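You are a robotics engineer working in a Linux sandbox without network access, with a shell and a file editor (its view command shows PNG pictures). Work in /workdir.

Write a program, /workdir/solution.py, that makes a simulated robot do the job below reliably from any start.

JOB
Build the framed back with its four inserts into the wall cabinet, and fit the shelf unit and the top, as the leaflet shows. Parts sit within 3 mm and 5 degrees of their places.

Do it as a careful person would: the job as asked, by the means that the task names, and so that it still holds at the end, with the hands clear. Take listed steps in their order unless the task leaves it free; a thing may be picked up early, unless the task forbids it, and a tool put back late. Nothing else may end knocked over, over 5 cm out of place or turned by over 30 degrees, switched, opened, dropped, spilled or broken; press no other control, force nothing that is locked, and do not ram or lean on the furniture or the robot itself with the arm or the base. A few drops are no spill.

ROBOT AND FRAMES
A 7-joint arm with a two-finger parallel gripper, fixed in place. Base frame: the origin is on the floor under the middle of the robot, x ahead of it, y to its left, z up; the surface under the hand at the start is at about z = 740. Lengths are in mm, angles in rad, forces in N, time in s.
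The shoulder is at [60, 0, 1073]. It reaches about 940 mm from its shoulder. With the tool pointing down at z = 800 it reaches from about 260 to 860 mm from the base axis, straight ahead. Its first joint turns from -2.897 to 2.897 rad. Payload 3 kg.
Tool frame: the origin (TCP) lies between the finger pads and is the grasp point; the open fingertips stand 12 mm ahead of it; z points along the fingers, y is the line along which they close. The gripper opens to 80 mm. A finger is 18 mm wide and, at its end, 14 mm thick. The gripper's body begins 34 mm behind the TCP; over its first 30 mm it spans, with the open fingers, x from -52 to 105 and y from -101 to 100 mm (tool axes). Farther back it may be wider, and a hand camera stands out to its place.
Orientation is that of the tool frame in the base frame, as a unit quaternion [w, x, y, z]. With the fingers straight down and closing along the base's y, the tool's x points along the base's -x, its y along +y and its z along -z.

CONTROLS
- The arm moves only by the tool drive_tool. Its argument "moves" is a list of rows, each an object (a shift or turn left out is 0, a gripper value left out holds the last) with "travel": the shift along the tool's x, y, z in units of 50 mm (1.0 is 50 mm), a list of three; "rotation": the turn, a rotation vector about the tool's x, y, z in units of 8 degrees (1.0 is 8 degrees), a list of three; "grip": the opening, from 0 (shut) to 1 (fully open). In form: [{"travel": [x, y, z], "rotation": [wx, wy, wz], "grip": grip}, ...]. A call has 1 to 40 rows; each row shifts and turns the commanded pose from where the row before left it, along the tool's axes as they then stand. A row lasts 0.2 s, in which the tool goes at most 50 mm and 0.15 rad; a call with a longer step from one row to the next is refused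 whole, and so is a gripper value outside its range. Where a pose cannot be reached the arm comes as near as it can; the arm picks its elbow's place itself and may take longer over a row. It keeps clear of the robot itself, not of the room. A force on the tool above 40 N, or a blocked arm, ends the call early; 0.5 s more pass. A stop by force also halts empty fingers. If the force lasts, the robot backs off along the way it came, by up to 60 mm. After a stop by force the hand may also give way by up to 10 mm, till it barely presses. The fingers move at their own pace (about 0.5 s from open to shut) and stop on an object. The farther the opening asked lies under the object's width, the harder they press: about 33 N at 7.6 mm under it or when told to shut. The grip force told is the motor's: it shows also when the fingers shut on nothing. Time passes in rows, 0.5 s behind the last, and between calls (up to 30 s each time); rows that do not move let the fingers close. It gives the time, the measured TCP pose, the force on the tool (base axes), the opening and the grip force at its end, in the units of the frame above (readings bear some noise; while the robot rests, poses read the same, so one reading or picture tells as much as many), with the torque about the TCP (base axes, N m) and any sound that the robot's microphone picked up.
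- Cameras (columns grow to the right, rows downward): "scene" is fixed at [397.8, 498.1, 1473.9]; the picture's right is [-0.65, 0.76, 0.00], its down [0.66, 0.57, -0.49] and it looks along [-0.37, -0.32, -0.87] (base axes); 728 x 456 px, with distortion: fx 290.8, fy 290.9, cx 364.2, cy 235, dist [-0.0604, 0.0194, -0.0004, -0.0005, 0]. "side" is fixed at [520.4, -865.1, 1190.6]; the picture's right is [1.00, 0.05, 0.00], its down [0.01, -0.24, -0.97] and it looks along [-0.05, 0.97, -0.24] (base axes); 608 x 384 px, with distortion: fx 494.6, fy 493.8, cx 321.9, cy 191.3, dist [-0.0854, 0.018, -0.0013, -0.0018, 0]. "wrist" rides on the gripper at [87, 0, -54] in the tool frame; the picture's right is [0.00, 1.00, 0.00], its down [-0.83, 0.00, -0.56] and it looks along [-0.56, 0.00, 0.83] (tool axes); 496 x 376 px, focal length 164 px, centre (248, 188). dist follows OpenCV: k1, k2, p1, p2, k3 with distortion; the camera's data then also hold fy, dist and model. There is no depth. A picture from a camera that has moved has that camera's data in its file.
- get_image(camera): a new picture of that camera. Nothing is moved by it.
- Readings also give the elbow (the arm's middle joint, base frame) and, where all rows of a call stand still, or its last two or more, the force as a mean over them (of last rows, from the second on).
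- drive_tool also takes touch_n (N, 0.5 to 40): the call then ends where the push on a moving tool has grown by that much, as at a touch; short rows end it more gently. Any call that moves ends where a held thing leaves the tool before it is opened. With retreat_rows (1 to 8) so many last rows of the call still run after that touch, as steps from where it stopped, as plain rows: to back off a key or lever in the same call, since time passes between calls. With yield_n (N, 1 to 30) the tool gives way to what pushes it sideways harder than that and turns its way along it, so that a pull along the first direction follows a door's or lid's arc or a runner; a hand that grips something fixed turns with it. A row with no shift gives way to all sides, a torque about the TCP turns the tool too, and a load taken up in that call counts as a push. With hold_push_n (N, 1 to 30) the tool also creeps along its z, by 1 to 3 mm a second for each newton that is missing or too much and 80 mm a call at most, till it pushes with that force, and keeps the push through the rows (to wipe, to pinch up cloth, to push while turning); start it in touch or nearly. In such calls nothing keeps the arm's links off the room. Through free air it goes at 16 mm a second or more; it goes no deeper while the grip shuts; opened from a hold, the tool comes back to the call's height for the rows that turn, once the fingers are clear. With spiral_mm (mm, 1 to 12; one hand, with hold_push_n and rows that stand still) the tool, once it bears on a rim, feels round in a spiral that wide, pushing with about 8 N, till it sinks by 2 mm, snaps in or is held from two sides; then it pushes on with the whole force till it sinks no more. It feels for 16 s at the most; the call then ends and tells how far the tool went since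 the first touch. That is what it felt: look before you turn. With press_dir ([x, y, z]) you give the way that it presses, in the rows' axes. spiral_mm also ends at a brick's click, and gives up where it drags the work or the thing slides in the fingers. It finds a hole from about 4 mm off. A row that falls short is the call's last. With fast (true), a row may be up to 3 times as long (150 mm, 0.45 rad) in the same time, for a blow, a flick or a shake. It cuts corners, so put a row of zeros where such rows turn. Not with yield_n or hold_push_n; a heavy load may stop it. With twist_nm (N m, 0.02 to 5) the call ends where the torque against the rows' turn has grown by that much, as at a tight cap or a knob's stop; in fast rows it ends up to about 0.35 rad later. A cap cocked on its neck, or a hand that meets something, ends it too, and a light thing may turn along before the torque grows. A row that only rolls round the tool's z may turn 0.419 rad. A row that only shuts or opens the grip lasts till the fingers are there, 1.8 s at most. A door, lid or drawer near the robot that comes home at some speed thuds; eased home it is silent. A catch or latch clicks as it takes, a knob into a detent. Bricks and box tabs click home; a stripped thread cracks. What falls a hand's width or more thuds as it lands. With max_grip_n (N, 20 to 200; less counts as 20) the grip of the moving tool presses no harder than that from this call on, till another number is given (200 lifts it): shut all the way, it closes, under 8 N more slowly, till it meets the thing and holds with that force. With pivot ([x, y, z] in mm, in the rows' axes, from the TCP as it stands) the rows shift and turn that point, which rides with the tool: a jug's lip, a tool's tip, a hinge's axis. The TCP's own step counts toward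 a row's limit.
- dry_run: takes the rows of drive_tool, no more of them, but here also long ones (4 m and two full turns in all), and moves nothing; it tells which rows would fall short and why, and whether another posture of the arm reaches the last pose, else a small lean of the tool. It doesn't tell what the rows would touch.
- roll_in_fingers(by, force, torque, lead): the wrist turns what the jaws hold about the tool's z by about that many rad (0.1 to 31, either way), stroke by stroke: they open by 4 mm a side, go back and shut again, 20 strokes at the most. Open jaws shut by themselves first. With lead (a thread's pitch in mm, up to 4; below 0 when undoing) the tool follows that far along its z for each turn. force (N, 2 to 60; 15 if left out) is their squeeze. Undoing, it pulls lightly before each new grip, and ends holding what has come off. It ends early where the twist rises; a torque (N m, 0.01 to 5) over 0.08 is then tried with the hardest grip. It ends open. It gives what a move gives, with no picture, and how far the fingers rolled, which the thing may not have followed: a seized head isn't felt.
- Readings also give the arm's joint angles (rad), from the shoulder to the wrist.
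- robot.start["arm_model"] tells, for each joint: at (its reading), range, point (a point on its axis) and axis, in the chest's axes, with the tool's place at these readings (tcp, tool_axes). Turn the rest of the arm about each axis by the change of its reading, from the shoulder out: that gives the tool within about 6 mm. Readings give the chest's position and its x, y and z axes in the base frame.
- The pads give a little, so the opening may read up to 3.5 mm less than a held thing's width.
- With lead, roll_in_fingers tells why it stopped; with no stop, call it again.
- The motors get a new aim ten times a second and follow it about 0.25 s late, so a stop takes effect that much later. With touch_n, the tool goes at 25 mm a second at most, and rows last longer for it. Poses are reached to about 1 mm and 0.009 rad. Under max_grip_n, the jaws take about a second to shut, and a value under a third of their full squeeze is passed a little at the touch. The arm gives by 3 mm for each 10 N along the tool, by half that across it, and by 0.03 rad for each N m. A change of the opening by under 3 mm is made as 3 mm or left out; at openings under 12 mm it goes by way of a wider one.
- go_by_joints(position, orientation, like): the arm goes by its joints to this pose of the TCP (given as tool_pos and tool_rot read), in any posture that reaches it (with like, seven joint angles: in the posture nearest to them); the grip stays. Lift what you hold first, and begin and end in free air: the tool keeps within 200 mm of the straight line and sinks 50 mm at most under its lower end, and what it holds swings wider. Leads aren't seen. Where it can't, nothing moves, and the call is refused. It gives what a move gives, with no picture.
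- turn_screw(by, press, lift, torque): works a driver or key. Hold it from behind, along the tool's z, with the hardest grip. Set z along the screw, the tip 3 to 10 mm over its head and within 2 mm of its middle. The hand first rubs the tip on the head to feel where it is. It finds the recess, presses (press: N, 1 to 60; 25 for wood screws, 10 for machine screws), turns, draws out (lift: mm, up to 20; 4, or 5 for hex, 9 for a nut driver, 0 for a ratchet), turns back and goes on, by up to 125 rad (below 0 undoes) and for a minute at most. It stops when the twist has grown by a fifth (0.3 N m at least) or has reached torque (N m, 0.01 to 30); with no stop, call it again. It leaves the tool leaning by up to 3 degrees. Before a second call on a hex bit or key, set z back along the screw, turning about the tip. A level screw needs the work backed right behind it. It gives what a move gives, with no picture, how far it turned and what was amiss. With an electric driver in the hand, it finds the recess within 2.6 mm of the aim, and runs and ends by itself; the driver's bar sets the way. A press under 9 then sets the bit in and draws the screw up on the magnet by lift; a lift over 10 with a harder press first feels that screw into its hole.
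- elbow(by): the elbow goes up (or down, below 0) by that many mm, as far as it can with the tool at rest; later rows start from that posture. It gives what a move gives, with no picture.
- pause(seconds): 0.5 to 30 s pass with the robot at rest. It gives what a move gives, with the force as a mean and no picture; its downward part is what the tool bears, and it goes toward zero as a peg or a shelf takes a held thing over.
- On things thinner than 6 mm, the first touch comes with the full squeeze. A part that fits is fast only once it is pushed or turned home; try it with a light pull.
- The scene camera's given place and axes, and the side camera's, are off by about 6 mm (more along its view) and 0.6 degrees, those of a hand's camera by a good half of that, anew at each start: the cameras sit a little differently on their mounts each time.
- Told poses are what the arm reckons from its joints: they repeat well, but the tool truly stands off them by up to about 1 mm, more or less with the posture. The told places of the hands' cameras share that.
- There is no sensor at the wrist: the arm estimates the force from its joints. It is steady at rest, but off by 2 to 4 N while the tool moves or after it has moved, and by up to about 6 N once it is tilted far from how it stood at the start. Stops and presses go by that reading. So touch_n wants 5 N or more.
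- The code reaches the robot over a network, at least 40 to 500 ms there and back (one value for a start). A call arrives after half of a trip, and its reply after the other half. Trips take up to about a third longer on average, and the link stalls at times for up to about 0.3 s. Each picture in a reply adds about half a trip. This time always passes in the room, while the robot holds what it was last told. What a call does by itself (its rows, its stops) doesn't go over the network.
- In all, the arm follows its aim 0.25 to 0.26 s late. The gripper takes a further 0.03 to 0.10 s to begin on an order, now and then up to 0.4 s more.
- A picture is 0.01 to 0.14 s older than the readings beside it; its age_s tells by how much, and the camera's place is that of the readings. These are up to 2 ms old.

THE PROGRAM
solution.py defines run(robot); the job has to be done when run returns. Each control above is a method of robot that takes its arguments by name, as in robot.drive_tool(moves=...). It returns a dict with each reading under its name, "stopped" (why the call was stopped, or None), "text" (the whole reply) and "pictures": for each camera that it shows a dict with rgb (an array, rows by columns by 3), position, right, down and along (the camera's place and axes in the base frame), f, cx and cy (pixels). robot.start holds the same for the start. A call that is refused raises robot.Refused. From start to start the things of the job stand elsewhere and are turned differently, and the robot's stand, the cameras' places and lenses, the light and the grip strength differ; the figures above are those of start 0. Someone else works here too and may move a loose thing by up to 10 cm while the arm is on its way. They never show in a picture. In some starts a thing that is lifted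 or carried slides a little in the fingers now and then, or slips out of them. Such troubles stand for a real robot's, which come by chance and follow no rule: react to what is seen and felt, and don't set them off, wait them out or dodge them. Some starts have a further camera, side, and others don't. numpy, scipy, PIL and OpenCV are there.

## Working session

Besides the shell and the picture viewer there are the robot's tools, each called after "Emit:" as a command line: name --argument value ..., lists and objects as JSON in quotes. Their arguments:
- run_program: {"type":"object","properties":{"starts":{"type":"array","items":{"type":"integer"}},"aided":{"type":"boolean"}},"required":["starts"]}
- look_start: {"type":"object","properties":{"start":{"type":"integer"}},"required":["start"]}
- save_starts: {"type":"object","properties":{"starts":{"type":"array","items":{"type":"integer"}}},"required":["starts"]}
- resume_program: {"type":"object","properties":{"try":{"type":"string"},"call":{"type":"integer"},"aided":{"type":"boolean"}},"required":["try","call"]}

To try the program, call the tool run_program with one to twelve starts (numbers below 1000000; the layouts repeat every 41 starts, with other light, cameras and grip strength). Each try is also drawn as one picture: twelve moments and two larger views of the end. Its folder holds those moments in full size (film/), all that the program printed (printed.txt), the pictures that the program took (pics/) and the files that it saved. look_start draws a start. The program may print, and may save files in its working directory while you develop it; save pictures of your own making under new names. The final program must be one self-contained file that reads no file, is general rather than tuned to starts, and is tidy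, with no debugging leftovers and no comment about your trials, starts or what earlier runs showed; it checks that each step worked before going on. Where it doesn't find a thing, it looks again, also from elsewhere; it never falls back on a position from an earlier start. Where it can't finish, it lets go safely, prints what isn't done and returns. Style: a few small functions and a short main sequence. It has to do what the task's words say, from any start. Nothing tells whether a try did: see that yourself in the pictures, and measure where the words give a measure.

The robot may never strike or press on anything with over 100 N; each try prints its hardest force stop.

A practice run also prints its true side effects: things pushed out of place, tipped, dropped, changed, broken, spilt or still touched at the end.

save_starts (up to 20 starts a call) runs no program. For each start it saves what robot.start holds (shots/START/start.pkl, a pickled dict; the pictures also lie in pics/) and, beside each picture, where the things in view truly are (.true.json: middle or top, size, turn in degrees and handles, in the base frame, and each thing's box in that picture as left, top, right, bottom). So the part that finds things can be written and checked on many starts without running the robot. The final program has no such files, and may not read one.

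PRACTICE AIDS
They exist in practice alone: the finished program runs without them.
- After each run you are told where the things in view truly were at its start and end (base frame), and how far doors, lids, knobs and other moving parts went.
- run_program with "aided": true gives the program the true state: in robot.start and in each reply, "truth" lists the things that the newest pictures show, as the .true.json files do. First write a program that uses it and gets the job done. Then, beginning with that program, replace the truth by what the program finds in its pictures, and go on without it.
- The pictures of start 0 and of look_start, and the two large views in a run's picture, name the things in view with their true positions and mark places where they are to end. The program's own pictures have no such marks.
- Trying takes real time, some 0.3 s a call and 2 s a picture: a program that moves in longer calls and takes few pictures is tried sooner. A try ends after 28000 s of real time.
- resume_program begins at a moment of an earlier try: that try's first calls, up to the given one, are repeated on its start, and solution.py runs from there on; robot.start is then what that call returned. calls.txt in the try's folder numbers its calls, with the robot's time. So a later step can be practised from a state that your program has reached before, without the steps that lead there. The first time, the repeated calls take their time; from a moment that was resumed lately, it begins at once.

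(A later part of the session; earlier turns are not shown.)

```bash
cd /workdir; cat src/c_arm.py src/d_survey.py
```

```text
# ---------------------------------------------------------------- arm

DOWN = pose(ry=180)                 # fingers down, camera looking along +x
SHOULDER = np.array([60.0, 0.0, 1073.0])
LINKS = [pose(rx=twist) @ pose(x=a, z=d) for a, d, twist in
         ((0, 0, 0), (0, 0, -90), (0, 316, 90), (82.5, 0, 90), (-82.5, 384, -90), (0, 0, 90), (88, 0, 90))]
FLANGE = pose(z=207, rz=135)
JOINT_SIGN = np.array([1, 1, 1, -1, 1, -1, 1])
JOINT_ZERO = np.array([0, 0, 0, 0, 0, np.pi, np.pi / 4])
JOINT_LOW = np.array([-2.85, -1.71, -2.85, 0.6, -2.85, -0.56, -3.63])
JOINT_HIGH = np.array([2.78, 1.71, 2.85, 3.02, 2.85, 3.11, 2.06])
ARM_BALLS = {3: [(0, 0, 0, 75), (-82, 95, 0, 62)],
             4: [(0, 0, -260, 62), (0, 0, -220, 62), (0, 50, -180, 52), (0, 75, -140, 42), (0, 85, -100, 42),
                 (0, 85, -55, 45), (0, 70, 0, 62), (0, -4, 0, 58)],
             5: [(45, 0, 0, 55), (88, 35, 0, 48), (88, -15, 0, 48)],
             6: [(0, 0, 70, 46), (0, 0, 95, 46), (35, 35, 82, 35), (52, 52, 85, 28)]}


def link_poses(joints):
    """The frames of the seven links and, last, of the tool."""
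    frames, T = [], pose(*SHOULDER)
    for link, angle in zip(LINKS, joints * JOINT_SIGN + JOINT_ZERO):
        c, s = np.cos(angle), np.sin(angle)
        T = T @ link @ np.array([[c, -s, 0, 0], [s, c, 0, 0], [0, 0, 1, 0], [0, 0, 0, 1]])
        frames.append(T)
    return np.array(frames + [T @ FLANGE])


def solve(tool, joints):
    """The joint angles nearest to the given ones that put the tool there, or None; the elbow must not go far back."""
    for _ in range(25):
        frames = link_poses(joints)
        at = frames[-1]
        error = np.r_[(tool - at)[:3, 3] / 300, cv2.Rodrigues(tool[:3, :3] @ at[:3, :3].T)[0].ravel()]
        if abs(error).max() < 2e-4:
            return joints if frames[3, 0, 3] > -45 else None
        axes = frames[:7, :3, 2] * JOINT_SIGN[:, None]
        J = np.c_[np.cross(axes, at[:3, 3] - frames[:7, :3, 3]) / 300, axes].T
        step = J.T @ np.linalg.solve(J @ J.T + 1e-4 * np.eye(6), error)
        joints = np.clip(joints + step * min(1, 0.5 / abs(step).max()), JOINT_LOW, JOINT_HIGH)
    return None


def bearing(point):
    return direction(point[:2] - SHOULDER[:2])


def postures(tool, swivels=(0, 0.6, -0.6, 1.2, -1.2)):
    """Joint angles for a tool pose: with the elbow up, then with it more and more to the side."""
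    wrist = apply(tool, (0, 0, -207))
    span, shoulder = norm(wrist - SHOULDER), apply(inv(tool), SHOULDER)
    for swivel in swivels if np.hypot(shoulder[2] + 207, norm(shoulder[:2]) - 88) < 717 else ():
        lean = (span - 480) / 350
        seed = np.array([np.radians(bearing(wrist)) - swivel * (0.8 - 0.4 * lean), lean + 0.2 * abs(swivel), swivel,
                         2.4 - 1.4 * lean, 0, 1, 0])
        seed[6] = (np.radians(offset(link_poses(seed)[-1], tool)[5]) + 3.93) % (2 * np.pi) - 3.93
        joints = solve(tool, np.clip(seed, JOINT_LOW, JOINT_HIGH))
        if joints is not None:
            yield joints


def between(start, end, step, turn):
    """Poses along the straight way from start to end, at most step and turn apart."""
    way = offset(start, end)
    count = int(max(norm(way[:3]) / step, norm(way[3:]) / turn)) + 1
    return [start @ pose(*way * k / count) for k in range(1, count + 1)]


def gap(a, b, limit=40):
    """Distance between two things, as far as it is under the limit."""
    least = limit
    for one, other in ((a, b), (b, a)):
        points = apply(inv(other.pose) @ one.pose, one.shape.points)
        near = ((points > other.shape.low - least) & (points < other.shape.high + least)).all(1)
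        least = distance(points[near], other.shape.boxes).min(initial=least)
    return least


def hand_room(tool, opening, scene, load=None):
    """How near the hand and its load come to the bench or a thing."""
    moving = [Thing(hand(round(opening)), tool)] + ([Thing(load.shape, tool @ load.place)] if load else [])
    least = min(40, *(apply(m.pose, m.shape.points)[:, 2].min() - BENCH for m in moving))
    for mover, thing in itertools.product(moving, scene):
        if least > -5 and norm(mover.middle - thing.middle) < mover.shape.radius + thing.shape.radius + least:
            least = gap(mover, thing, least)
    return least


def arm_room(joints, scene):
    """How near the arm's links come to the bench or a thing."""
    frames = link_poses(joints)
    centres = np.concatenate([apply(frames[k], np.array(balls)[:, :3]) for k, balls in ARM_BALLS.items()])
    radii = np.concatenate(list(ARM_BALLS.values()))[:, 3]
    distances = [centres[:, 2] - BENCH] + [distance(apply(inv(t.pose), centres), t.shape.hull) for t in scene]
    return (distances - radii).min()


class Arm:
    """The robot's controls in terms of poses: pose is where the tool is, aim where it was told to be."""

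    def __init__(self, robot):
        self.robot, self.mount, self.lag = robot, MOUNT.copy(), np.zeros(3)
        self.load = self.home = None
        self.read(robot.start)
        self.aim = self.pose

    def read(self, reply):
        self.joints, self.opening = np.array(reply["joint angles"]), reply["gripper_width"]
        self.pose = pose(*reply["tool_pos"])
        self.pose[:3, :3] = Rotation.from_quat(reply["tool_rot"], scalar_first=True).as_matrix()
        if self.load and self.opening < 1.5:
            self.aim = self.pose
            raise Dropped(f"the {self.load.name} slipped out of the fingers")
        return reply["stopped"]

    def look(self):
        self.read(self.robot.pause(seconds=0.5))
        picture = self.robot.get_image(camera="wrist")["pictures"]["wrist"]
        view = View(picture, self.pose[:3, 3], self.opening, self.mount)
        self.pose = view.tool
        return view

    def grip(self, opening):
        """Set the fingers, and again if a stop has halted them."""
        for _ in range(3):
            if not self.read(self.robot.drive_tool(moves=[{"grip": opening / 80}])):
                return
            self.aim = self.pose
        raise Trouble("the fingers are blocked")

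    def slide(self, *targets, step=40, **options):
        """Go straight from target to target; returns why the arm stopped early, if it did."""
        way = [self.aim]
        for target in targets:
            way += between(way[-1], target, step, min(6, 2 * step))
        rows = [{"travel": list(d[:3] / 50), "rotation": list(d[3:] / 8)} for d in map(offset, way, way[1:])]
        for k in range(0, len(rows), 40):
            if stopped := self.read(self.robot.drive_tool(moves=rows[k:k + 40], **options)):
                self.aim, self.lag = self.pose, np.zeros(3)
                return stopped
        self.aim = way[-1]
        return None

    def swing(self, joints):
        """Go to a posture by the joints, in shorter swings if the robot refuses a long one."""
        tool = link_poses(joints)[-1]
        turn = Rotation.from_matrix(tool[:3, :3]).as_quat(scalar_first=True)
        try:
            stopped = self.read(self.robot.go_by_joints(position=list(tool[:3, 3]), orientation=list(turn), like=list(joints)))
        except self.robot.Refused as refusal:
            if abs(joints - self.joints).max() < 0.8:
                raise Unreachable(f"the arm cannot go there: {refusal}") from None
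            self.swing((self.joints + joints) / 2)
            return self.swing(joints)
        self.aim = self.pose if stopped else tool
        if stopped:
            raise Trouble(f"the arm was stopped: {stopped}")


# ---------------------------------------------------------------- survey

def viewpoint(azimuth, radius, height, heading=0, pitch=0, roll=0):
    """Tool pose in polar coordinates about the shoulder; with heading 0 the camera looks outward."""
    return (pose(*SHOULDER[:2], BENCH + height, rz=np.clip(azimuth, -95, 95)) @ pose(x=radius, rz=heading)
            @ pose(ry=pitch) @ pose(rx=roll) @ DOWN)


def look_from(arm, tools):
    views = []
    for tool in tools:
        for joints in itertools.islice(postures(tool), 1):
            with contextlib.suppress(Unreachable):
                arm.swing(joints)
                views.append(arm.look())
    return views


def calibrate(arm, carcass, views):
    """Find how the camera sits on the hand, such that all views agree on the carcass; returns whether enough show it."""
    for sigma in ((5, 5, 4, 0.4, 0.4, 0.6), (1.5, 1.5, 1.5, 0.2, 0.2, 0.2), (0.5, 0.5, 0.5, 0.1, 0.1, 0.1)):
        seen = []
        for view in views:
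            twin = Thing(CARCASS, carcass.pose)
            if fit(twin, [view], [], sigma) > 0.45:
                edges = Edges(view, twin, [], twin.pose)
                seen.append((view.tool, inv(view.camera) @ twin.pose, edges.jacobian, *edges.errors()[:2]))
        if len(seen) < 4:
            return False

        def disagreement(x):
            mount, place = MOUNT @ pose(*x[:6]), carcass.pose @ pose(*x[6:])
            misses = [np.sqrt(weight) * (jacobian @ offset(tool @ mount @ relative, place) - error)
                      for tool, relative, jacobian, error, weight in seen]
            return np.r_[*misses, x[:6] / (4, 4, 4, 0.4, 0.4, 0.4), (place[2, 3] - BENCH) / 2]

        x = least_squares(disagreement, np.zeros(12), loss="soft_l1", f_scale=0.4).x
        arm.mount[:], carcass.pose = MOUNT @ pose(*x[:6]), carcass.pose @ pose(*x[6:])
    return True


def grooves(thing, views, scene):
    """Above 0 if the narrow faces of a rail or stile are darker along their middles just where its model has grooves."""
    shape, total = thing.shape, 0
    length, across = (2, 0) if shape is STILE else (0, 2)
    for rim, inward in ((shape.low, 1), (shape.high, -1)):
        grid = np.zeros((3, 41, 3)) + shape.middle
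        grid[..., length] += np.linspace(-0.7, 0.7, 41) * (shape.high - shape.middle)[length]
        grid[..., 1], grid[..., across] = [[-4.3], [0], [4.3]], rim[across] - 0.05 * inward
        sign = 1 if distance(grid[1, 20], shape.boxes) > 1 else -1
        grid = apply(thing.pose, grid)
        for view in views:
            level, weight = view.brightness(grid)
            weight = weight.min(0) * view.unhidden(grid[0], [thing] + scene) * view.unhidden(grid[2], [thing] + scene)
            total += sign * weight ** 4 @ (level[0] / 2 + level[2] / 2 - level[1] - 0.045)
    return total


def whole(insert, views, scene):
    """Whether a view shows the middle of an insert's face, and no dark line runs along it."""
    x, z = np.meshgrid(np.linspace(-25, 25, 11), np.linspace(19, 50, 32))
    grid, depths = apply(insert.pose, np.dstack([x, 0 * x, z])), [(0, 1)]
    for view in views:
        level, weight = view.brightness(grid)
        if view.unhidden(grid.reshape(-1, 3) + (0, 0, 5), scene).all():
            depths.append((weight.min(), np.median(np.median(level, 0) - level.min(0))))
    print("    crack", np.round(max(depths), 2))
    return max(depths)[1] < 0.15


def apart(thing, scene, slack):
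    """Whether a thing keeps out of the bench and all other things, but for some slack."""
    return apply(thing.pose, thing.shape.points)[:, 2].min() > BENCH - 2 * slack and all(
        gap(thing, other, 0) > -slack and distance(apply(inv(other.pose), thing.middle), other.shape.hull) > -2.5
        and norm(thing.middle - other.middle) > 15 for other in scene)


def twins(shape, place):
    """The poses in which a shape has nearly the same outline as in this one."""
    middle, overturned = pose(*shape.middle), place @ resting(shape, LIES[1])
    if shape in (BOTTOM_RAIL, TOP_RAIL) and lie(place):
        return place, overturned
    place = overturned if shape in REVERSIBLE and lie(place) == 1 else place
    return (place, place @ middle @ pose(rz=180) @ inv(middle))[:1 if shape in (*SYMMETRIC, LEAFLET) else 2]


def locate(thing, guesses, views, others, least=0.8):
    """Place a thing among others at the best of some guesses, each a likeness and a pose; returns whether any is good."""
    best = (least, None)
    for likeness, guess in sorted(guesses, key=lambda guess: -guess[0]):
        level = abs(guess[2, :3]).max() > 0.99999
        for twin in (Thing(thing.shape, place) for place in twins(thing.shape, guess)):
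            if likeness + 0.9 > best[0] and apart(twin, others, 8):
                score = [fit(twin, views, others, sigma) for sigma in ((RESTING,) if level else TUMBLED)][-1]
                merit = likeness + score * apart(twin, others, 3.5) - 0.04 * (not level)
                grooved = thing.shape in (*RAILS, STILE) and not (thing.shape is MID_RAIL and lie(twin.pose) > 1)
                if (grooved and grooves(twin, views, others) <= 0
                        or thing.shape is INSERT and lie(guess) > 3 and not whole(twin, views, others)):
                    merit -= 0.5
                print("   ", thing.name, lie(guess), round(likeness, 2), round(merit, 2), twin.middle.round(), twin.pose[2, :3])
                best = max(best, (merit, twin.pose), key=lambda b: b[0])
    thing.place = best[1]
    return best[1] is not None


def filled(rack, contents):
    """A rack with its contents, as one shape."""
    return Shape([*rack.hull, *(apply(place, box.T).T.round(2) for shape, place in contents for box in shape.hull)])


CONTENTS = {INSERT_RACK: [(INSERT, pose(0, y, 3)) for y in (-75, -25, 25, 75)],
            POST_RACK: [(MUNTIN, pose(0, -81, 5)), (MUNTIN, pose(0, -27, 5)),
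                        (STILE, pose(0, 27, 5, rz=180)), (STILE, pose(0, 81, 5))]}


def find_rails(views, centre, scene):
    """The three rails, or none. They look much alike, so their places are chosen together."""
    options = [], [], []
    for shape, found in zip(RAILS, options):
        for likeness, guess in candidates(shape, pose(z=BENCH), views, centre, 560):
            rail = Thing(shape, guess)
            if apart(rail, scene, 8) and (merit := likeness + fit(rail, views, scene)) > 0.95 and apart(rail, scene, 3.5):
                found.append((merit + np.clip(grooves(rail, views, scene), -2, 2) / 7, rail))
    trios = sorted(itertools.product(*options), key=lambda trio: -sum(merit for merit, _ in trio))
    trios = ([rail for _, rail in trio] for trio in trios)
    return next((rails for rails in trios if all(apart(rail, without(rail, rails), 3.5) for rail in rails)), [])


def find_things(views, scene):
    """Add the things that the views show and the scene lacks."""
    centre = apply(pose(*scene[0].middle, rz=bearing(scene[0].middle)), (150, 0, 0))
    for shape in (LEAFLET, TOP, SHELF, *CONTENTS, *RAILS[:1], SCRAP):
        if shape in RAILS and not first(shape, scene):
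            scene += find_rails(views, centre, scene)
        elif not first(shape, scene):
            contents = CONTENTS.get(shape, ())
            thing = Thing(filled(shape, contents) if contents else shape)
            rest = pose(z=BENCH + 3, rx=-30) if shape is LEAFLET else pose(z=BENCH)
            if locate(thing, candidates(thing.shape, rest, views, centre, 560), views, scene, 1.1 if shape is SCRAP else 0.8):
                thing.shape = shape
                scene += [thing] + [Thing(part, place, thing) for part, place in contents]


def circle(arm, thing):
    """Views of a thing from all sides."""
    azimuth, radius = bearing(thing.middle), norm((thing.middle - SHOULDER)[:2])
    return look_from(arm, [viewpoint(azimuth, radius, 320, heading) for heading in (-90, 0, 90, 180)]
                     + [viewpoint(azimuth + a, min(radius + 200, 640), 400, 180, 20, 0.7 * a) for a in (22, -22)])


def find_carcass(arm, scene):
    """Find the carcass and calibrate the camera on it, which then tells its front from its back; returns the views taken."""
    azimuth, carcass, views = bearing(arm.pose[:3, 3]), Thing(CARCASS), []
    arm.slide(raised(arm.aim, max(0, BENCH + 390 - arm.pose[2, 3])))
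    for turns, least in (((-36, 0, 36), 0.68), ((-70, -18, 18, 70), 0.5)):
        views += look_from(arm, [viewpoint(azimuth + a, 420, 390, -a / 2) for a in turns])
        guesses = candidates(CARCASS, pose(z=BENCH), views, viewpoint(azimuth, 480, 0)[:2, 3], 550)
        if locate(carcass, guesses, views, scene, least):
            views += circle(arm, carcass)
            if calibrate(arm, carcass, views) and locate(carcass, [(0.3, carcass.pose)], views, scene):
                calibrate(arm, carcass, views)
                scene.append(carcass)
                return views
            arm.mount[:] = MOUNT
    raise Trouble("the carcass is not found")


def survey(arm, scene):
    """Fill the scene with all things on the bench; the carcass leads the list."""
    views = find_carcass(arm, scene)
    for turns in ((), (-30, 30), (15, -15)):
        azimuths = bearing(scene[0].middle) + np.array(turns)
        views += look_from(arm, [viewpoint(a, 600, 390, heading) for a in azimuths for heading in (-80, 0, 80)])
        find_things(views, scene)
        missing = [NAMES[shape] for shape in (LEAFLET, TOP, SHELF, *CONTENTS, *RAILS) if not first(shape, scene)]
        if not missing:
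            scene.append(Thing(FURNITURE, first(POST_RACK, scene).pose))
            return
    raise Trouble("not found: " + ", ".join(missing))
```

```bash
cd /workdir; cat src/a_geometry.py src/b_vision.py
```

```text
"""Assemble the wall cabinet: framed back with four inserts, shelf unit and top.

Every part is found and measured in the wrist camera's pictures by fitting the edges of a box model.
Lengths are in mm, angles in degrees (joints in rad).
"""
import collections
import contextlib
import functools
import itertools

import cv2
import numpy as np
from numpy.linalg import inv, norm
from scipy.optimize import least_squares
from scipy.spatial import cKDTree
from scipy.spatial.transform import Rotation

BENCH = 740.0


class Trouble(Exception):
    """A step did not work."""


class Unreachable(Trouble):
    """The robot refuses a posture."""


class Dropped(Trouble):
    """The load has left the fingers."""


# ---------------------------------------------------------------- geometry

def pose(x=0, y=0, z=0, rx=0, ry=0, rz=0):
    """Transform from a shift and a rotation vector."""
    T = np.eye(4)
    T[:3, :3] = cv2.Rodrigues(np.radians([float(rx), ry, rz]))[0]
    T[:3, 3] = x, y, z
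    return T


def offset(A, B):
    """Shift and rotation vector that lead from A to B, in A's axes."""
    T = inv(A) @ B
    return np.r_[T[:3, 3], Rotation.from_matrix(T[:3, :3]).as_rotvec(degrees=True)]


def direction(vector):
    """Which way a vector points, as seen from above."""
    return np.degrees(np.arctan2(vector[1], vector[0]))


def raised(place, height):
    return pose(z=height) @ place


def apply(T, points):
    return np.asarray(points) @ T[:3, :3].T + T[:3, 3]


LIES = pose(), pose(rx=180), pose(ry=90), pose(ry=-90), pose(rx=90), pose(rx=-90)     # upright, overturned, on end, flat


def lie(place):
    """The number of the way to lie that a pose is nearest to; 0 is upright."""
    return int(np.argmax([turn[2, :3] @ place[2, :3] for turn in LIES]))


def resting(shape, turn):
    """The pose of a shape that is turned so and rests on the level z = 0, with its middle over the origin."""
    return pose(*-apply(turn, shape.middle)[:2], -apply(turn, shape.points)[:, 2].min()) @ turn


def distance(points, boxes):
    """Distance of each point from the nearest box, negative inside."""
    out = np.maximum(boxes[:, :, 0] - points[..., None, :], points[..., None, :] - boxes[:, :, 1])
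    return (norm(np.maximum(out, 0), axis=-1) + np.minimum(out.max(-1), 0)).min(-1)


def carve(box, hole):
    """The boxes that remain of a box when a hole is cut out."""
    if (np.minimum(box[:, 1], hole[:, 1]) <= np.maximum(box[:, 0], hole[:, 0])).any():
        return [box]
    pieces, rest = [], box.copy()
    for axis, end in itertools.product((2, 1, 0), (0, 1)):
        if rest[axis, 0] < hole[axis, end] < rest[axis, 1]:
            pieces.append(rest.copy())
            pieces[-1][axis, 1 - end] = rest[axis, end] = hole[axis, end]
    return pieces


class Shape:
    """Boxes (x0, x1, y0, y1, z0, z1) less holes, with sample points on the outer edges; round pins have none."""

    def __init__(self, add, cut=(), pins=(), step=2.0):
        self.hull = self.boxes = np.sort(np.reshape(add, (-1, 3, 2)).astype(float))
        for hole in np.sort(np.reshape(cut, (-1, 3, 2))):
            self.boxes = np.array([piece for box in self.boxes for piece in carve(box, hole)])
        self.low, self.high = self.hull[:, :, 0].min(0), self.hull[:, :, 1].max(0)
        self.middle, self.radius = (self.low + self.high) / 2, norm(self.high - self.low) / 2
        self.long, found = np.argmax(self.high - self.low), []
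        for axis in range(3):
            ticks = [np.unique(self.boxes[:, k]) for k in range(3)]
            ticks[axis] = np.concatenate([np.linspace(a, b, 2 * int(np.ceil((b - a) / step)) + 1)[1::2]
                                          for a, b in zip(ticks[axis], ticks[axis][1:])])
            order = np.roll(range(3), 2 - axis)
            lines = np.stack(np.meshgrid(*ticks, indexing="ij"), -1).transpose(*order, 3).reshape(-1, len(ticks[axis]), 3)
            quadrants = np.insert([[1, 1], [1, -1], [-1, 1], [-1, -1]], axis, 0, axis=1)
            for line in lines:
                solid = distance(line[:, None] + 0.01 * quadrants, self.boxes) < 0
                on = solid.sum(1) == 1
                found.append(np.c_[line, -(solid @ quadrants), [[axis, len(found)]] * len(line)][on])
        found = np.concatenate(found)
        self.points, self.outward = found[:, :3], found[:, 3:6]
        self.axis, self.edge = found[:, 6:].astype(int).T
        self.boxes = np.r_[self.boxes, np.sort(np.reshape(pins, (-1, 3, 2)))]


def mirrored(*boxes):
    return [b for x0, x1, *rest in boxes for b in ((x0, x1, *rest), (-x1, -x0, *rest))]


CARCASS = Shape([(-160, 160, -60, 60, 0, 14)] + mirrored((140, 154, -52.6, 54, 14, 205)),
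                [(-146.6, 146.6, -52.6, -39.4, 7, 205), (-5.8, 5.8, -34.7, 47, 10, 14), (128.2, 140, -34.7, 47, 10, 14)],
                mirrored((144, 150, -21, -15, 205, 213), (144, 150, 29, 35, 205, 213)))
BOTTOM_RAIL = Shape([(-146, 146, -6, 6, 0, 30)], [(-140.6, 140.6, -2.6, 2.6, 24, 30), (-7.5, 7.5, -2.6, 2.6, 19, 24)])
TOP_RAIL = Shape([(-146, 146, -6, 6, 0, 30)], [(-140.6, 140.6, -2.6, 2.6, 0, 6)])
MID_RAIL = Shape([(-117.5, 117.5, -6, 6, 0, 28), (-123.5, 123.5, -2, 2, 6, 22)],
                 [(-117.5, 117.5, -2.6, 2.6, 0, 6), (-117.5, 117.5, -2.6, 2.6, 22, 28), (-7.5, 7.5, -2.6, 2.6, 17, 22)])
STILE = Shape([(-14, 14, -6, 6, 11, 155), (-6, 8, -2, 2, 0, 166)], [(-14, -7, -2.6, 2.6, 11, 155)])
MUNTIN = Shape([(-13, 13, -6, 6, 11, 69), (-7, 7, -2, 2, 0, 80)], mirrored((7, 13, -2.6, 2.6, 11, 69)))
INSERT = Shape([(-57.5, 57.5, -2, 2, 0, 69)])
SHELF = Shape([(-72, -62, -40, 40, 0, 96), (62, 72, -40, 40, 0, 72), (-62, 62, -40, 40, 66, 72), (-62, 62, -40, 40, 33, 39)])
TOP = Shape([(-160, 160, -60, 60, 0, 12), (-110, 110, -52, -40, 12, 38)])
POST_RACK = Shape([(-22, 22, -97, 97, 0, 16)],
                  [(x - 7.6, x + 7.6, y - 2.6, y + 2.6, 5, 16) for x, y in ((0, -81), (0, -27), (-1, 27), (1, 81))])
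INSERT_RACK = Shape([(-66.7, 66.7, -86.2, 86.2, 0, 15)], [(-58.1, 58.1, y - 2.6, y + 2.6, 3, 15) for y in (-75, -25, 25, 75)])
SCRAP = Shape([(-57.5, 57.5, -34.5, 34.5, 0, 4)])
LEAFLET = Shape([(-211, 211, 0, 3, 0, 300)], step=15)
# As seen from the post rack, which is screwed to the bench: the scrap tray with the chest of drawers, and the bench's dark top.
FURNITURE = Shape([(720, 826, -88, 70, 0, 24), (-570, -88, -900, -194, 0, 144)], step=15)
BENCH_TOP = Shape([(-245, 815, -122, 530, -1, 0)], step=50)
NAMES = {CARCASS: "carcass", BOTTOM_RAIL: "bottom rail", TOP_RAIL: "top rail", MID_RAIL: "middle rail", STILE: "stile",
         MUNTIN: "muntin", INSERT: "insert", SHELF: "shelf unit", TOP: "top", POST_RACK: "post rack",
         INSERT_RACK: "insert rack", SCRAP: "split insert", LEAFLET: "leaflet", FURNITURE: "furniture"}
RAILS = BOTTOM_RAIL, MID_RAIL, TOP_RAIL
POSTS = STILE, MUNTIN
FLAT = *POSTS, INSERT
CHERRY = INSERT, SCRAP                                      # of red wood
SYMMETRIC = *RAILS, MUNTIN, INSERT, INSERT_RACK, SCRAP      # the same when turned round
REVERSIBLE = *FLAT, MID_RAIL                                # the same when overturned


@functools.cache
def fingers(opening):
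    """The two fingers, in the tool frame."""
    return Shape([(-w, w, side * opening / 2, side * (opening / 2 + t), z0, z1) for side in (1, -1)
                  for w, t, z0, z1 in ((9, 15, -6, 12), (10.5, 21, -20, -6), (10.5, 27, -34, -20))], step=50)


@functools.cache
def hand(opening):
    """The fingers with the gripper's body and its camera."""
    body = [(-22, 22, -102, 102, -50, -34), (-32, 32, -102, 102, -100, -50), (-53, -25, -25, 25, -98, -45),
            (70, 112, -16, 16, -82, -42), (30, 80, -6, 6, -105, -60)]
    return Shape([*fingers(opening).hull.reshape(-1, 6), *body], step=6)


class Thing:
    """A shape with a place in the room or, if it has a carrier (a rack, the carcass, the arm), on that."""

    def __init__(self, shape, place=None, carrier=None):
        self.shape, self.place, self.carrier = shape, place, carrier

    @property
    def pose(self):
        return self.carrier.pose @ self.place if self.carrier else self.place

    @pose.setter
    def pose(self, value):
        self.place = inv(self.carrier.pose) @ value if self.carrier else value

    @property
    def middle(self):
        return apply(self.pose, self.shape.middle)

    @property
    def name(self):
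        return NAMES.get(self.shape)


def without(part, scene):
    return [thing for thing in scene if thing is not part]


def first(shape, scene):
    return next((thing for thing in scene if thing.shape is shape), None)


def in_cabinet(thing):
    return bool(thing.carrier) and thing.carrier.shape is CARCASS


def riders(carrier, scene):
    return [thing for thing in scene if thing.carrier is carrier]


# ---------------------------------------------------------------- vision

MOUNT = pose(86.6, 0, -54) @ pose(ry=-34.21) @ pose(rz=90)
FREE_ROWS = 298                     # the gripper's body hides the rows below
RESTING = (3, 3, 0.7, 0.15, 0.15, 1.5)      # how far off a guess may be, for a thing that stands on the bench
TUMBLED = (4, 4, 4, 6, 6, 3), (2, 2, 2, 3, 3, 1)      # and, in two rounds, for one that lies anyhow


class View:
    """A wrist picture, with the tool's pose and the camera's mount on it."""

    def __init__(self, picture, position, opening, mount):
        self.image = picture["rgb"].astype("f4")
        red, green = np.log(self.image[..., 0] + 25), np.log(self.image[..., 1] + 25)
        self.lightness, self.redness = (red + green) / 2, 2.5 * (red - green)
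        self.f, self.centre = picture["f"], np.array([picture["cx"], picture["cy"]]) - 0.5
        axes = Rotation.from_matrix(np.transpose([picture[k] for k in ("right", "down", "along")])).as_matrix()
        self.tool = pose(*position)
        self.tool[:3, :3] = axes @ MOUNT[:3, :3].T
        self.mount = mount
        self.free = np.zeros(self.lightness.shape, bool)
        self.free[5:FREE_ROWS, 5:-5] = True
        self.free &= ~self.cover([Thing(fingers(round(opening)), self.tool)], 3)

    def cover(self, things, margin=0):
        """The pixels in which the view shows any of some things, and those within a margin of them."""
        mask = np.zeros(self.lightness.shape, "u1")
        for thing in things:
            for box in thing.shape.hull:
                points = apply(inv(self.camera) @ thing.pose, list(itertools.product(*np.linspace(*box.T, 4).T)))
                if len(points := points[points[:, 2] > 10]):
                    cv2.fillConvexPoly(mask, cv2.convexHull(self.pixels(points).round().astype("i4")), 1)
        return cv2.dilate(mask, np.ones((2 * margin + 1,) * 2, "u1")) > 0

    @property
    def camera(self):
        return self.tool @ self.mount

    def pixels(self, points):
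        return (self.centre + self.f * points[..., :2] / np.maximum(points[..., 2:], 1)).astype("f4")

    def frames(self, points):
        """Whether points, given in the camera's frame, fall within the picture and clear of the fingers."""
        u = self.pixels(points).clip(0, np.array(self.free.shape[::-1]) - 1).astype(int)
        return (points[..., 2] > 15) & self.free[u[..., 1], u[..., 0]]

    def brightness(self, grid, red=False):
        """Log brightness, or redness, at a grid of points, and a weight that tells how well each is seen."""
        points = apply(inv(self.camera), grid)
        level = cv2.remap(self.redness if red else self.lightness, self.pixels(points), None, cv2.INTER_LINEAR)
        return level, self.frames(points) * 300 / (norm(points, axis=2) + 100)

    def unhidden(self, points, things):
        """Whether no thing stands between the camera and each point."""
        free = np.ones(len(points), bool)
        for thing in things:
            back = inv(thing.pose)
            eye = apply(back, self.camera[:3, 3])
            times = (thing.shape.boxes - eye[:, None]) / (apply(back, points[free]) - eye + 1e-9)[:, None, :, None]
            enter, leave = times.min(3).max(2), times.max(3).min(2)
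            free[free] = ~((enter < leave) & (enter < 1) & (leave > 0)).any(1)
        return free


class Edges:
    """The samples of a thing's edges that a view shows, and how they move in it as the thing moves in a frame."""

    def __init__(self, view, thing, scene, frame):
        shape, to_camera = thing.shape, inv(view.camera) @ thing.pose
        points = apply(to_camera, shape.points)
        stride = 1 + int(np.median(norm(points, axis=1)) / 170)
        i = np.flatnonzero(view.frames(points))[::stride]
        screens = [thing] + without(thing, scene)
        i = i[view.unhidden(apply(thing.pose, shape.points[i] + 0.03 * shape.outward[i]), screens)]
        self.view, self.edge, self.pixels, points = view, shape.edge[i], view.pixels(points[i]), points[i]
        along = view.pixels(points + to_camera[:3, :3].T[shape.axis[i]]) - self.pixels
        length = norm(along, axis=1) + 1e-9
        self.normal = along[:, ::-1] * (1, -1) / length[:, None]
        self.worth = np.minimum(length * stride / 1.5, 1)
        a, b = cKDTree(self.pixels).query_pairs(3, output_type="ndarray").T
        crowded = abs(((self.pixels[a] - self.pixels[b]) * self.normal[a]).sum(1)) > 0.25
        self.worth[np.r_[a[crowded], b[crowded]]] *= 0.15
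        depth, to_frame = points[:, 2:], inv(frame) @ view.camera
        slope = view.f / depth * np.c_[self.normal, -(self.normal * points[:, :2] / depth).sum(1)]
        outward = shape.outward[i] @ thing.pose[:3, :3].T
        self.darker = np.sign((slope @ view.camera[:2, :3].T * outward[:, :2]).sum(1)) * (abs(outward[:, 2]) > 0.5)
        slope = slope @ to_frame[:3, :3].T
        self.jacobian = np.c_[slope, np.radians(np.cross(apply(to_frame, points), slope))]

    def steps(self, reach):
        """Size and contrast of the picture's steps along each normal, every half pixel up to reach + 0.5.

        A level face is brighter than what lies beside it, so a step the other way counts for less.
        """
        across, profile = np.arange(-reach - 1, reach + 1.1, 0.5)[:, None] * self.normal[:, None], 0
        for side in (-1.2, 0, 1.2):
            at = ((self.pixels + side * self.normal[:, ::-1] * (1, -1))[:, None] + across).astype("f4")
            profile = profile + cv2.remap(self.view.image, at[..., 0], at[..., 1], cv2.INTER_CUBIC) / 3
        change = profile[:, 2:] - profile[:, :-2]
        size = norm(change, axis=2)
        wrong_way = change.sum(2) * self.darker[:, None] > 0
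        return size, size / (norm(profile[:, 1:-1], axis=2) + 50) * np.where(wrong_way, 0.35, 1)

    def errors(self, tolerance=0.4, reach=2):
        """How far along each normal the nearest clear step lies, its weight, and how far it confirms the sample."""
        size, contrast = self.steps(reach)
        at = np.arange(-reach, reach + 0.1, 0.5)
        contrast = contrast[:, 1:-1] * (size[:, 1:-1] >= size[:, :-2]) * (size[:, 1:-1] > size[:, 2:])
        row, k = np.arange(len(size)), (contrast * np.exp(-2 * (at / reach) ** 2)).argmax(1)
        before, peak, after = size[row, k], size[row, k + 1], size[row, k + 2]
        error = at[k] + (0.25 * (before - after) / np.minimum(before - 2 * peak + after, -1e-6)).clip(-0.5, 0.5)
        distinct = (contrast[row, k] / 0.08 - 0.25).clip(0, 1)
        variance = 0.25 ** 2 + 0.1 ** 2 * np.bincount(self.edge, self.worth * distinct)[self.edge]
        weight = self.worth * distinct ** 2 / variance / (1 + (error / tolerance) ** 2) ** 2
        return error, weight, self.worth * distinct / (1 + (error / 0.7) ** 4)


def in_sight(thing, views, scene):
    """Whether some views should show a good part of a thing's edges."""
    return sum(Edges(view, thing, scene, np.eye(4)).worth.sum() for view in views) > 60


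def vote(sets, sigma):
    """The shift, of about sigma at most, that lays the most edge samples on steps in the pictures."""
    jacobian, worth = np.concatenate([e.jacobian for e in sets]), np.concatenate([e.worth for e in sets])
    reach = int(min(24, 2.5 * norm(jacobian * sigma, axis=1).max())) + 1
    table = np.concatenate([e.steps(reach)[1] for e in sets])
    table = worth[:, None] * table / (table + 0.15)
    table[:, (0, -1)] = 0
    rows, dice = np.arange(len(table))[::1 + len(table) // 500], np.random.default_rng(0)
    best = np.zeros((1, 6))
    for spread, count in ((1, 3000), (0.3, 30), (0.1, 30), (0.04, 20)):
        tries = np.r_[best, np.repeat(best, count, 0) + spread * dice.normal(size=(len(best) * count, 6))]
        cells = (2 * (tries * sigma) @ jacobian[rows].T + 2 * reach + 1.5).astype(int).clip(0, table.shape[1] - 1)
        merit = table[rows, cells].sum(1) * (1 - 0.004 * np.square(tries).sum(1))
        best = tries[np.argsort(-merit)[:30]]
    return best[0] * sigma


def fit(thing, views, scene, sigma=RESTING, frame=None, carried=()):
    """Move a thing's model onto its edges in the views; sigma tells how far off it may be along the frame's axes.

    The edges of things that it carries may help. Returns the share of the visible edges that the pictures confirm.
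    """
    start, shift, score, prior = thing.pose, np.zeros(6), 0, np.diag(1 / np.square(sigma))
    frame = pose(*thing.middle) if frame is None else frame
    for turn in range(5):
        sets = [e for view in views for t in (thing, *carried) if len((e := Edges(view, t, scene, frame)).edge)]
        if not sets:
            return 0
        if turn == 0:
            shift = vote(sets, np.array(sigma))
        else:
            jacobian = np.concatenate([e.jacobian for e in sets])
            error, weight, confirmed = np.hstack([e.errors(1.6 / turn) for e in sets])
            shift += np.linalg.solve(prior + jacobian.T * weight @ jacobian, jacobian.T @ (weight * error) - prior @ shift)
            score = confirmed.sum() / (3 + sum(e.worth.sum() for e in sets))
        thing.pose = frame @ pose(*shift) @ inv(frame) @ start
    return score


def slid(part, views):
    """The shift along its length that puts a long part's ends where some views show them; its long edges fit anywhere."""
    shape, axis = part.shape, part.shape.long
    along, shifts = shape.points[:, axis] - shape.middle[axis], np.arange(-110, 111)
    ends, evidence = np.flatnonzero((shape.axis != axis) & (abs(along) > abs(along).max() - 12)), np.zeros(len(shifts))
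    for view in views:
        i = ends[view.unhidden(apply(part.pose, shape.points[ends] + 0.03 * shape.outward[ends]), [part])]
        if len(i):
            grids = [shape.points[i] + np.eye(3)[axis] * (shifts[:, None] + side * np.sign(along[i]))[..., None] for side in (-1, 1)]
            (inner, seen), (outer, also_seen) = (view.brightness(apply(part.pose, grid)) for grid in grids)
            step = (inner - outer) * (seen * also_seen > 0)
            evidence += (np.maximum(step, -0.35 * step) / (abs(step) + 0.15)).sum(1)
    print("   slid", shifts[evidence.argmax()], "%.1f %.1f" % (evidence.max(), evidence[abs(shifts) < 3].max()))
    return np.eye(3)[axis] * shifts[evidence.argmax()] * (evidence.max() > 1.3 * evidence[abs(shifts) < 3].max() + 3)


def slipped(load, views, scene, slide, pivot, proof):
    """Place in the hand of a flat part that may have slid down or pivoted, by at most so much.

    It is seen edge-on, so only its cross edges tell. The upper ones, which no background can mimic, must give some proof.
    """
    shape, view, pads = load.shape, views[-1], pose(*inv(load.place)[:3, 3])
    i = (shape.axis == 1) & (abs(shape.points[:, 1]) < 5.2) & (shape.points[:, 0] * load.place[0, 0] > -20)
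    i[i] = view.unhidden(apply(load.pose, shape.points[i] + 0.03 * shape.outward[i]), [load])
    upper = shape.points[i, 2] > shape.middle[2]
    if upper.all() or not upper.any():
        return load.place
    slips = np.array(list(itertools.product(np.arange(-slide, 0.8, 0.25), np.linspace(-pivot, pivot, min(10 * pivot, 120) + 1))))
    places = load.place @ pads @ np.array([pose(z=z, ry=turn) for z, turn in slips]) @ inv(pads)
    points = shape.points[i] @ places[:, :3, :3].transpose(0, 2, 1) + places[:, None, :3, 3]
    u, evidence = view.pixels(apply(inv(view.mount), points)), 1
    for image in (cv2.blur(np.log(v.image + 20), (3, 1)) for v in views):
        fine = cv2.filter2D(image, -1, np.array([-1, -1, -1, 5, 6, 0, -6, -5, 1, 1, 1])[:, None] / 12)
        step = norm(cv2.remap(fine, u, None, cv2.INTER_CUBIC), axis=2)
        evidence = np.minimum(evidence, step / (step + 0.15))
    batches = np.array_split(apply(view.tool, points).reshape(-1, 3) - (0, 0, 4), 40)
    clear = np.concatenate([view.unhidden(batch, scene) for batch in batches]).reshape(points.shape[:2])
    evidence = np.where(clear & (u[..., 1] < FREE_ROWS + 8), evidence, 0.25)
    top, bottom = evidence[:, upper].mean(1), evidence[:, ~upper].mean(1)
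    merit = top + bottom / 2 - abs(slips) @ (0.003, 0.008)
    best, still = merit.argmax(), (abs(slips) <= (0.5, 0.3)).all(1)
    gain = top[best] - top[still].max()
    print("   slip", slips[best], "%.2f %.2f %+.2f" % (top[best], bottom[best], gain))
    return places[best] if gain > proof else load.place


def brightness_slopes(views, corner, size, cell, height, red):
    """Which way it grows brighter on a level plane: as the views agree, and by the darkest that any of them shows."""
    def slope(level, scale):
        level = cv2.GaussianBlur(level, (0, 0), 0.7)
        both = np.array([cv2.Sobel(level, -1, 1, 0), cv2.Sobel(level, -1, 0, 1)])
        return both / (norm(both, axis=0) + scale)

    x, y = np.meshgrid(np.arange(size) * cell, np.arange(size) * cell)
    grid = np.dstack([x + corner[0], y + corner[1], np.full(x.shape, height)])
    total, count, darkest = 0, 0.3, np.float32(6)
    for view in views:
        level, weight = view.brightness(grid, red)
        total, count = total + weight * slope(level, 0.3), count + weight
        darkest = np.where(weight > 0, np.minimum(darkest, level), darkest)
    return (total / count + slope(darkest, 1) * (count > 0.9)) / 2


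def outline(shape, rest):
    """Points on the rims of the faces that look up as the shape lies, and their directions into these faces."""
    faces = shape.outward[:, :, None] * rest[:3, :3].T
    upper = faces[np.arange(len(faces)), faces[:, :, 2].argmax(1)]
    sideways = faces.sum(1) - upper
    beside = shape.points + 0.1 * sideways @ rest[:3, :3]
    above = shape.points[:, None] + np.outer(np.arange(2, 80, 4), rest[2, :3])
    keep = np.flatnonzero((upper[:, 2] > 0.4) & (distance(beside, shape.hull) > 0.05)
                          & (distance(above, shape.hull).min(1) > 0))
    edges = [keep[shape.edge[keep] == edge] for edge in np.unique(shape.edge[keep])]
    keep = np.concatenate([e[np.linspace(0, len(e) - 1, int(1.5 * len(e) ** 0.5) + 1).astype(int)] for e in edges])
    return apply(rest, shape.points[keep]), -sideways[keep, :2] / norm(sideways[keep, :2], axis=1, keepdims=True)


def candidates(shape, rest, views, centre, radius):
    """Likely poses of a shape that lies as in rest, but shifted and turned: where its outline fits the views."""
    rest = pose(*-apply(rest, shape.middle)[:2]) @ rest
    points, inward = outline(shape, rest)
    cell = 5.0 if shape.radius > 220 else 3.0
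    margin, size = int(shape.radius / cell) + 2, int(2 * radius / cell) + 1
    corner = np.asarray(centre[:2]) - radius
    heights, level = np.unique(2 * (points[:, 2] / 2).round(), return_inverse=True)
    slopes = [brightness_slopes(views, corner - margin * cell, size + 2 * margin, cell, h, shape in CHERRY) for h in heights]
    best, best_yaw = np.zeros((2, size, size), "i2")
    for yaw in range(0, 360, 2):
        turn = pose(rz=yaw)[:2, :2].T
        spots = (points[:, :2] @ turn / cell).round().astype(int) + margin
        maps, total = {}, np.zeros_like(best)
        for (x, y), k, way in zip(spots, level, inward @ turn):
            key = (k, *way.round(2))
            if key not in maps:
                maps[key] = (100 * np.tensordot(way, slopes[k], 1)).astype("i2")
            total += maps[key][y:y + size, x:x + size]
        best_yaw[total > best] = yaw
        best = np.maximum(best, total)
    for _ in range(7):
        _, peak, _, (x, y) = cv2.minMaxLoc(best)
        place = pose(*corner + cell * np.array([x, y]), rz=best_yaw[y, x])
        footprint = cv2.convexHull(((apply(place, points)[:, :2] - corner) / cell).round().astype("i4"))
        cv2.polylines(cv2.fillConvexPoly(best, footprint, 0), [footprint], True, 0, 3)
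        yield peak / 100 / len(points), place @ rest


def traces(view, shape, scene):
    """For each pixel: 1 where it has a shape's colour, 0 where something else explains that, and down to -1 where it has not."""
    bench = view.cover([Thing(BENCH_TOP, first(FURNITURE, scene).pose)])
    level, middle, spread = (view.redness, 0.58, 0.12) if shape in CHERRY else (view.redness + view.lightness, 0.5, 0.25)
    colour = ((level - np.median(level[bench & view.free & ~view.cover(scene, 3)]) - middle) / spread).clip(-1, 1)
    alike = [thing for thing in scene if shape not in CHERRY or thing.shape in (*CHERRY, FURNITURE, LEAFLET)]
    weight = np.where(colour > 0, bench & ~view.cover(alike, 2), np.where(view.cover(scene), 0.3, 1))
    return (colour * weight * view.free).astype("f4")


class Silhouettes:
    """How well the silhouette of a shape covers its traces in some views, whichever way it lies."""

    def __init__(self, shape, views, scene):
        self.shape, self.dice = shape, np.random.default_rng(0)
        self.tables = [(view, traces(view, shape, scene)) for view in views]
        points = self.dice.uniform(shape.low - 0.5, shape.high + 0.5, (40000, 3))
        points = points[abs(distance(points, shape.hull)) < 0.5][:300]
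        self.normals = 100 * (distance(points[:, None] + 0.01 * np.eye(3), shape.hull) - distance(points, shape.hull)[:, None])
        self.points = points - shape.middle

    def overlap(self, middles, turns, unknown=0):
        """The traces that the shape covers in each of many poses, and the whole area that it covers."""
        covered = area = 0
        for view, table in self.tables:
            at, axes = apply(inv(view.camera), middles), view.camera[:3, :3].T @ turns
            facing = (-(at / norm(at, axis=1, keepdims=True))[:, None] @ axes)[:, 0] @ self.normals.T
            found = cv2.remap(table, view.pixels(self.points @ axes.transpose(0, 2, 1) + at[:, None]), None, cv2.INTER_LINEAR)
            covered += (np.where(found, found, unknown) * facing.clip(0)).sum(1)
            area += facing.clip(0).sum(1)
        return covered, area

    def likeness(self, place):
        return 0.1 + 0.7 * np.divide(*self.overlap(apply(place, [self.shape.middle]), place[None, :3, :3], 0.3))[0]

    def search(self, centre, radius):
        """The poses near a point that cover the most, found by climbing from many random ones."""
        middles = self.dice.uniform((-radius, -radius, 0), (radius, radius, 90), (200, 300, 3)) + (*centre[:2], BENCH)
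        hits = sum(cv2.remap(table, view.pixels(apply(inv(view.camera), middles)), None, 0) for view, table in self.tables)
        middles = middles.reshape(-1, 3)[np.argsort(-hits.ravel())[:2000], None]
        turns = Rotation.random(2000, self.dice).as_matrix()[:, None]
        arms = np.sqrt(np.square(self.points).sum(1).mean() - np.square(self.points).mean(0))
        for count, step in zip(np.geomspace(200, 10, 24).astype(int), np.geomspace(9, 0.7, 24)):
            middles[..., 2] = np.maximum(middles[..., 2], BENCH - (turns[:, :, 2] @ self.points.T).min(2))
            merit = self.overlap(middles.reshape(-1, 3), turns.reshape(-1, 3, 3))[0].reshape(len(middles), -1)
            chains = np.argsort(-merit.max(1))[:count]
            middles, turns = middles[chains, merit[chains].argmax(1), None], turns[chains, merit[chains].argmax(1), None]
            moves = step * self.dice.normal(size=(count, 14, 6)) * self.dice.uniform(size=(count, 14, 1)) * (np.arange(14) > 0)[:, None]
            middles = middles + moves[..., :3]
            turns = turns @ Rotation.from_rotvec(moves[..., 3:].reshape(-1, 3) / arms).as_matrix().reshape(count, 14, 3, 3)
        return [pose(*middle, *Rotation.from_matrix(turn).as_rotvec(degrees=True)) @ pose(*-self.shape.middle)
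                for middle, turn in zip(middles[:, 0], turns[:, 0])]
```

```bash
cd /workdir; cat dev/wrapper.py; cat dev/show.sh dev/brief.sh; ls runs | tail -30
```

```text
import sys; sys.path.insert(0,'/workdir/dev')
import rec, sol, numpy as np, os
RESUME=None      # state file
STOP=99          # number of parts after which to end
DROPS=lambda start: {}   # step -> 'low' or 'swing': practice drops
GYM=None         # start -> [(part name, kind)]: drop and recover parts without building
class Stop(Exception): pass
def mix(start,n=3):
    d=np.random.default_rng(start+7); return {int(k):'low' if d.random()<.55 else 'route' for k in d.choice(13,n,replace=False)}
def main(robot):
    install,survey,fetch,state=sol.install,sol.survey,sol.fetch,[]
    start=int(os.getcwd().split('start')[-1]); drops=DROPS(start); dice=np.random.default_rng(start)
    def logged(arm,shape,seats,scene):
        n=len(sol.riders(scene[0],scene))
        rec.save(robot,arm,scene)
        if n>=(STOP(start) if callable(STOP) else STOP): raise Stop
        print('STEP',n,sol.NAMES[shape]); install(arm,shape,seats,scene)
    def begin(arm,scene):
        state[:]=arm,scene
        if RESUME: scene[:]=rec.restore(arm,RESUME)[0]; arm.aim=arm.pose
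        else: survey(arm,scene)
    def clumsy(arm,shape,seats,scene):
        seat=fetch(arm,shape,seats,scene); kind=drops.pop(len(sol.riders(scene[0],scene)),None)
        if GYM:
            if not only: only.append(arm.load)
            elif sol.in_cabinet(seat): sol.put_back(arm,scene); raise Stop
        if kind=='route':
            def let_go():
                del arm.swing,arm.look; print('! practice drop route')
                load,arm.load=arm.load,None; arm.grip(min(80,arm.opening+25)); arm.grip(0); arm.load=load; raise sol.Dropped()
            def swing(q):
                if dice.random()<0.55:
                    sol.Arm.swing(arm,arm.joints+(q-arm.joints)*dice.uniform(0.15,1)); let_go()
                sol.Arm.swing(arm,q)
            arm.swing,arm.look=swing,let_go
        elif kind:
            print('! practice drop',kind)
            if kind=='low': arm.slide(sol.pose(*arm.aim[:3,0]*dice.uniform(-14,14))@sol.raised(arm.aim,dice.uniform(-30,0))@sol.pose(rx=dice.uniform(-2,2)),step=10)
            elif kind=='lay':
                S=[s for s in sol.itertools.islice(sol.spots(arm.home,np.eye(4),scene),400) if min(sol.gap(s,t,60) for t in scene)>45]; dice.shuffle(S)
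                for s in S:
                    tool=sol.raised(s.pose,10)@sol.pose(rx=dice.choice([-14,14]))@sol.inv(arm.load.place); q=sol.reach(tool,100,45,scene,6)[1]
                    if q is not None: sol.travel(arm,q,scene); arm.slide(tool,step=20); break
                load,arm.load=arm.load,None; arm.grip(45); arm.slide(sol.raised(arm.aim,80)); arm.grip(0); arm.load=load; raise sol.Dropped()
            else:
                way=(seat.middle-arm.load.middle)*dice.uniform(0.1,0.45); arm.slide(sol.raised(arm.aim,130),step=30)
                arm.slide(sol.pose(way[0],way[1])@sol.raised(arm.aim,0)@sol.pose(rx=dice.uniform(-6,6)),step=30)
            load,arm.load=arm.load,None; arm.grip(40); arm.grip(0); arm.load=load; raise sol.Dropped()
        return seat
    only=[]; choose=sol.choose_part; build=sol.build
    def chosen(shape,seats,scene):
        if not only: return choose(shape,seats,scene)
        p=only[0]; return p,sol.choose_hold(p,seats,sol.without(p,scene),15)
    def gym(arm,steps,scene):
        for n,(name,kind) in enumerate(GYM(start)):
            shape,places=next(s for s in sol.FRAME+sol.FILLING if sol.NAMES[s[0]].startswith(name)); only.clear(); drops[0]=kind
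            rec.save(robot,arm,scene); print('STEP',n,name)
            try: install(arm,shape,sol.open_seats(shape,places,scene),scene)
            except Stop: print('! OK',name)
            except sol.Trouble as t:
                print('! FAIL',name,t); rec.save(robot,arm,scene)
                if arm.load: sol.release(arm,sol.Thing(arm.load.shape,arm.load.pose),scene)
        raise Stop
    if GYM: sol.choose_part,sol.build=chosen,gym
    sol.install,sol.survey,sol.fetch=logged,begin,clumsy
    try: sol.run(robot); rec.save(robot,*state); print('! end')
    except Stop: print('! stopped')
    finally: sol.install,sol.survey,sol.fetch,sol.choose_part,sol.build=install,survey,fetch,choose,build
def run(robot): rec.wrap(main,robot)
#!/bin/sh
cat /workdir/runs/$1/log.txt | grep -v '#.*w=[0-9.]* $' | grep -v '#.*picture' | sed 's/p=\[[^]]*\]//; s/ T=\[[^]]*\]//; s/  */ /g; s/the force on the tool changed.*/touch/'
#!/bin/sh
# one line per step
for r in "$@"; do echo "== $r"; awk '
/^STEP/ {if(l)print l; l=$2" "$3}
/^   hold/ {match($0,/[0-9.]+ \[/); l=l" c"substr($0,RSTART,RLENGTH-2)}
/^   shift/ {l=l" SHIFT "$2}
/RETRY/ {l=l" R"h}
/^   end/ {h=$NF}
/STOP/ {split($0,a,"["); split(a[3],b," "); if(b[3]+0>1.3) l=l" s"int(b[3])}
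/^   slip/ {if($NF+0>=0.08) {x=$0; gsub(/ +/," ",x); l=l x}}
/^   travel/ {if($2<22) l=l" T"$2}
/^   seen/ {l=l" | "$2}
/^!|^Not done|Traceback|REFUSED/ {x=$0; gsub(/  +/," ",x); l=l" "x}
END {print l}' /workdir/runs/$r/log.txt; done
037_start361
037_start365
037_start367
038_start355
039_start357
040_start359
041_start373
041_start378
041_start382
041_start388
041_start393
041_start396
041_start398
041_start399
041_start400
041_start402
041_start404
041_start406
042_start410
042_start411
042_start412
042_start413
042_start415
042_start416
042_start417
042_start418
042_start420
042_start421
042_start422
042_start424
```

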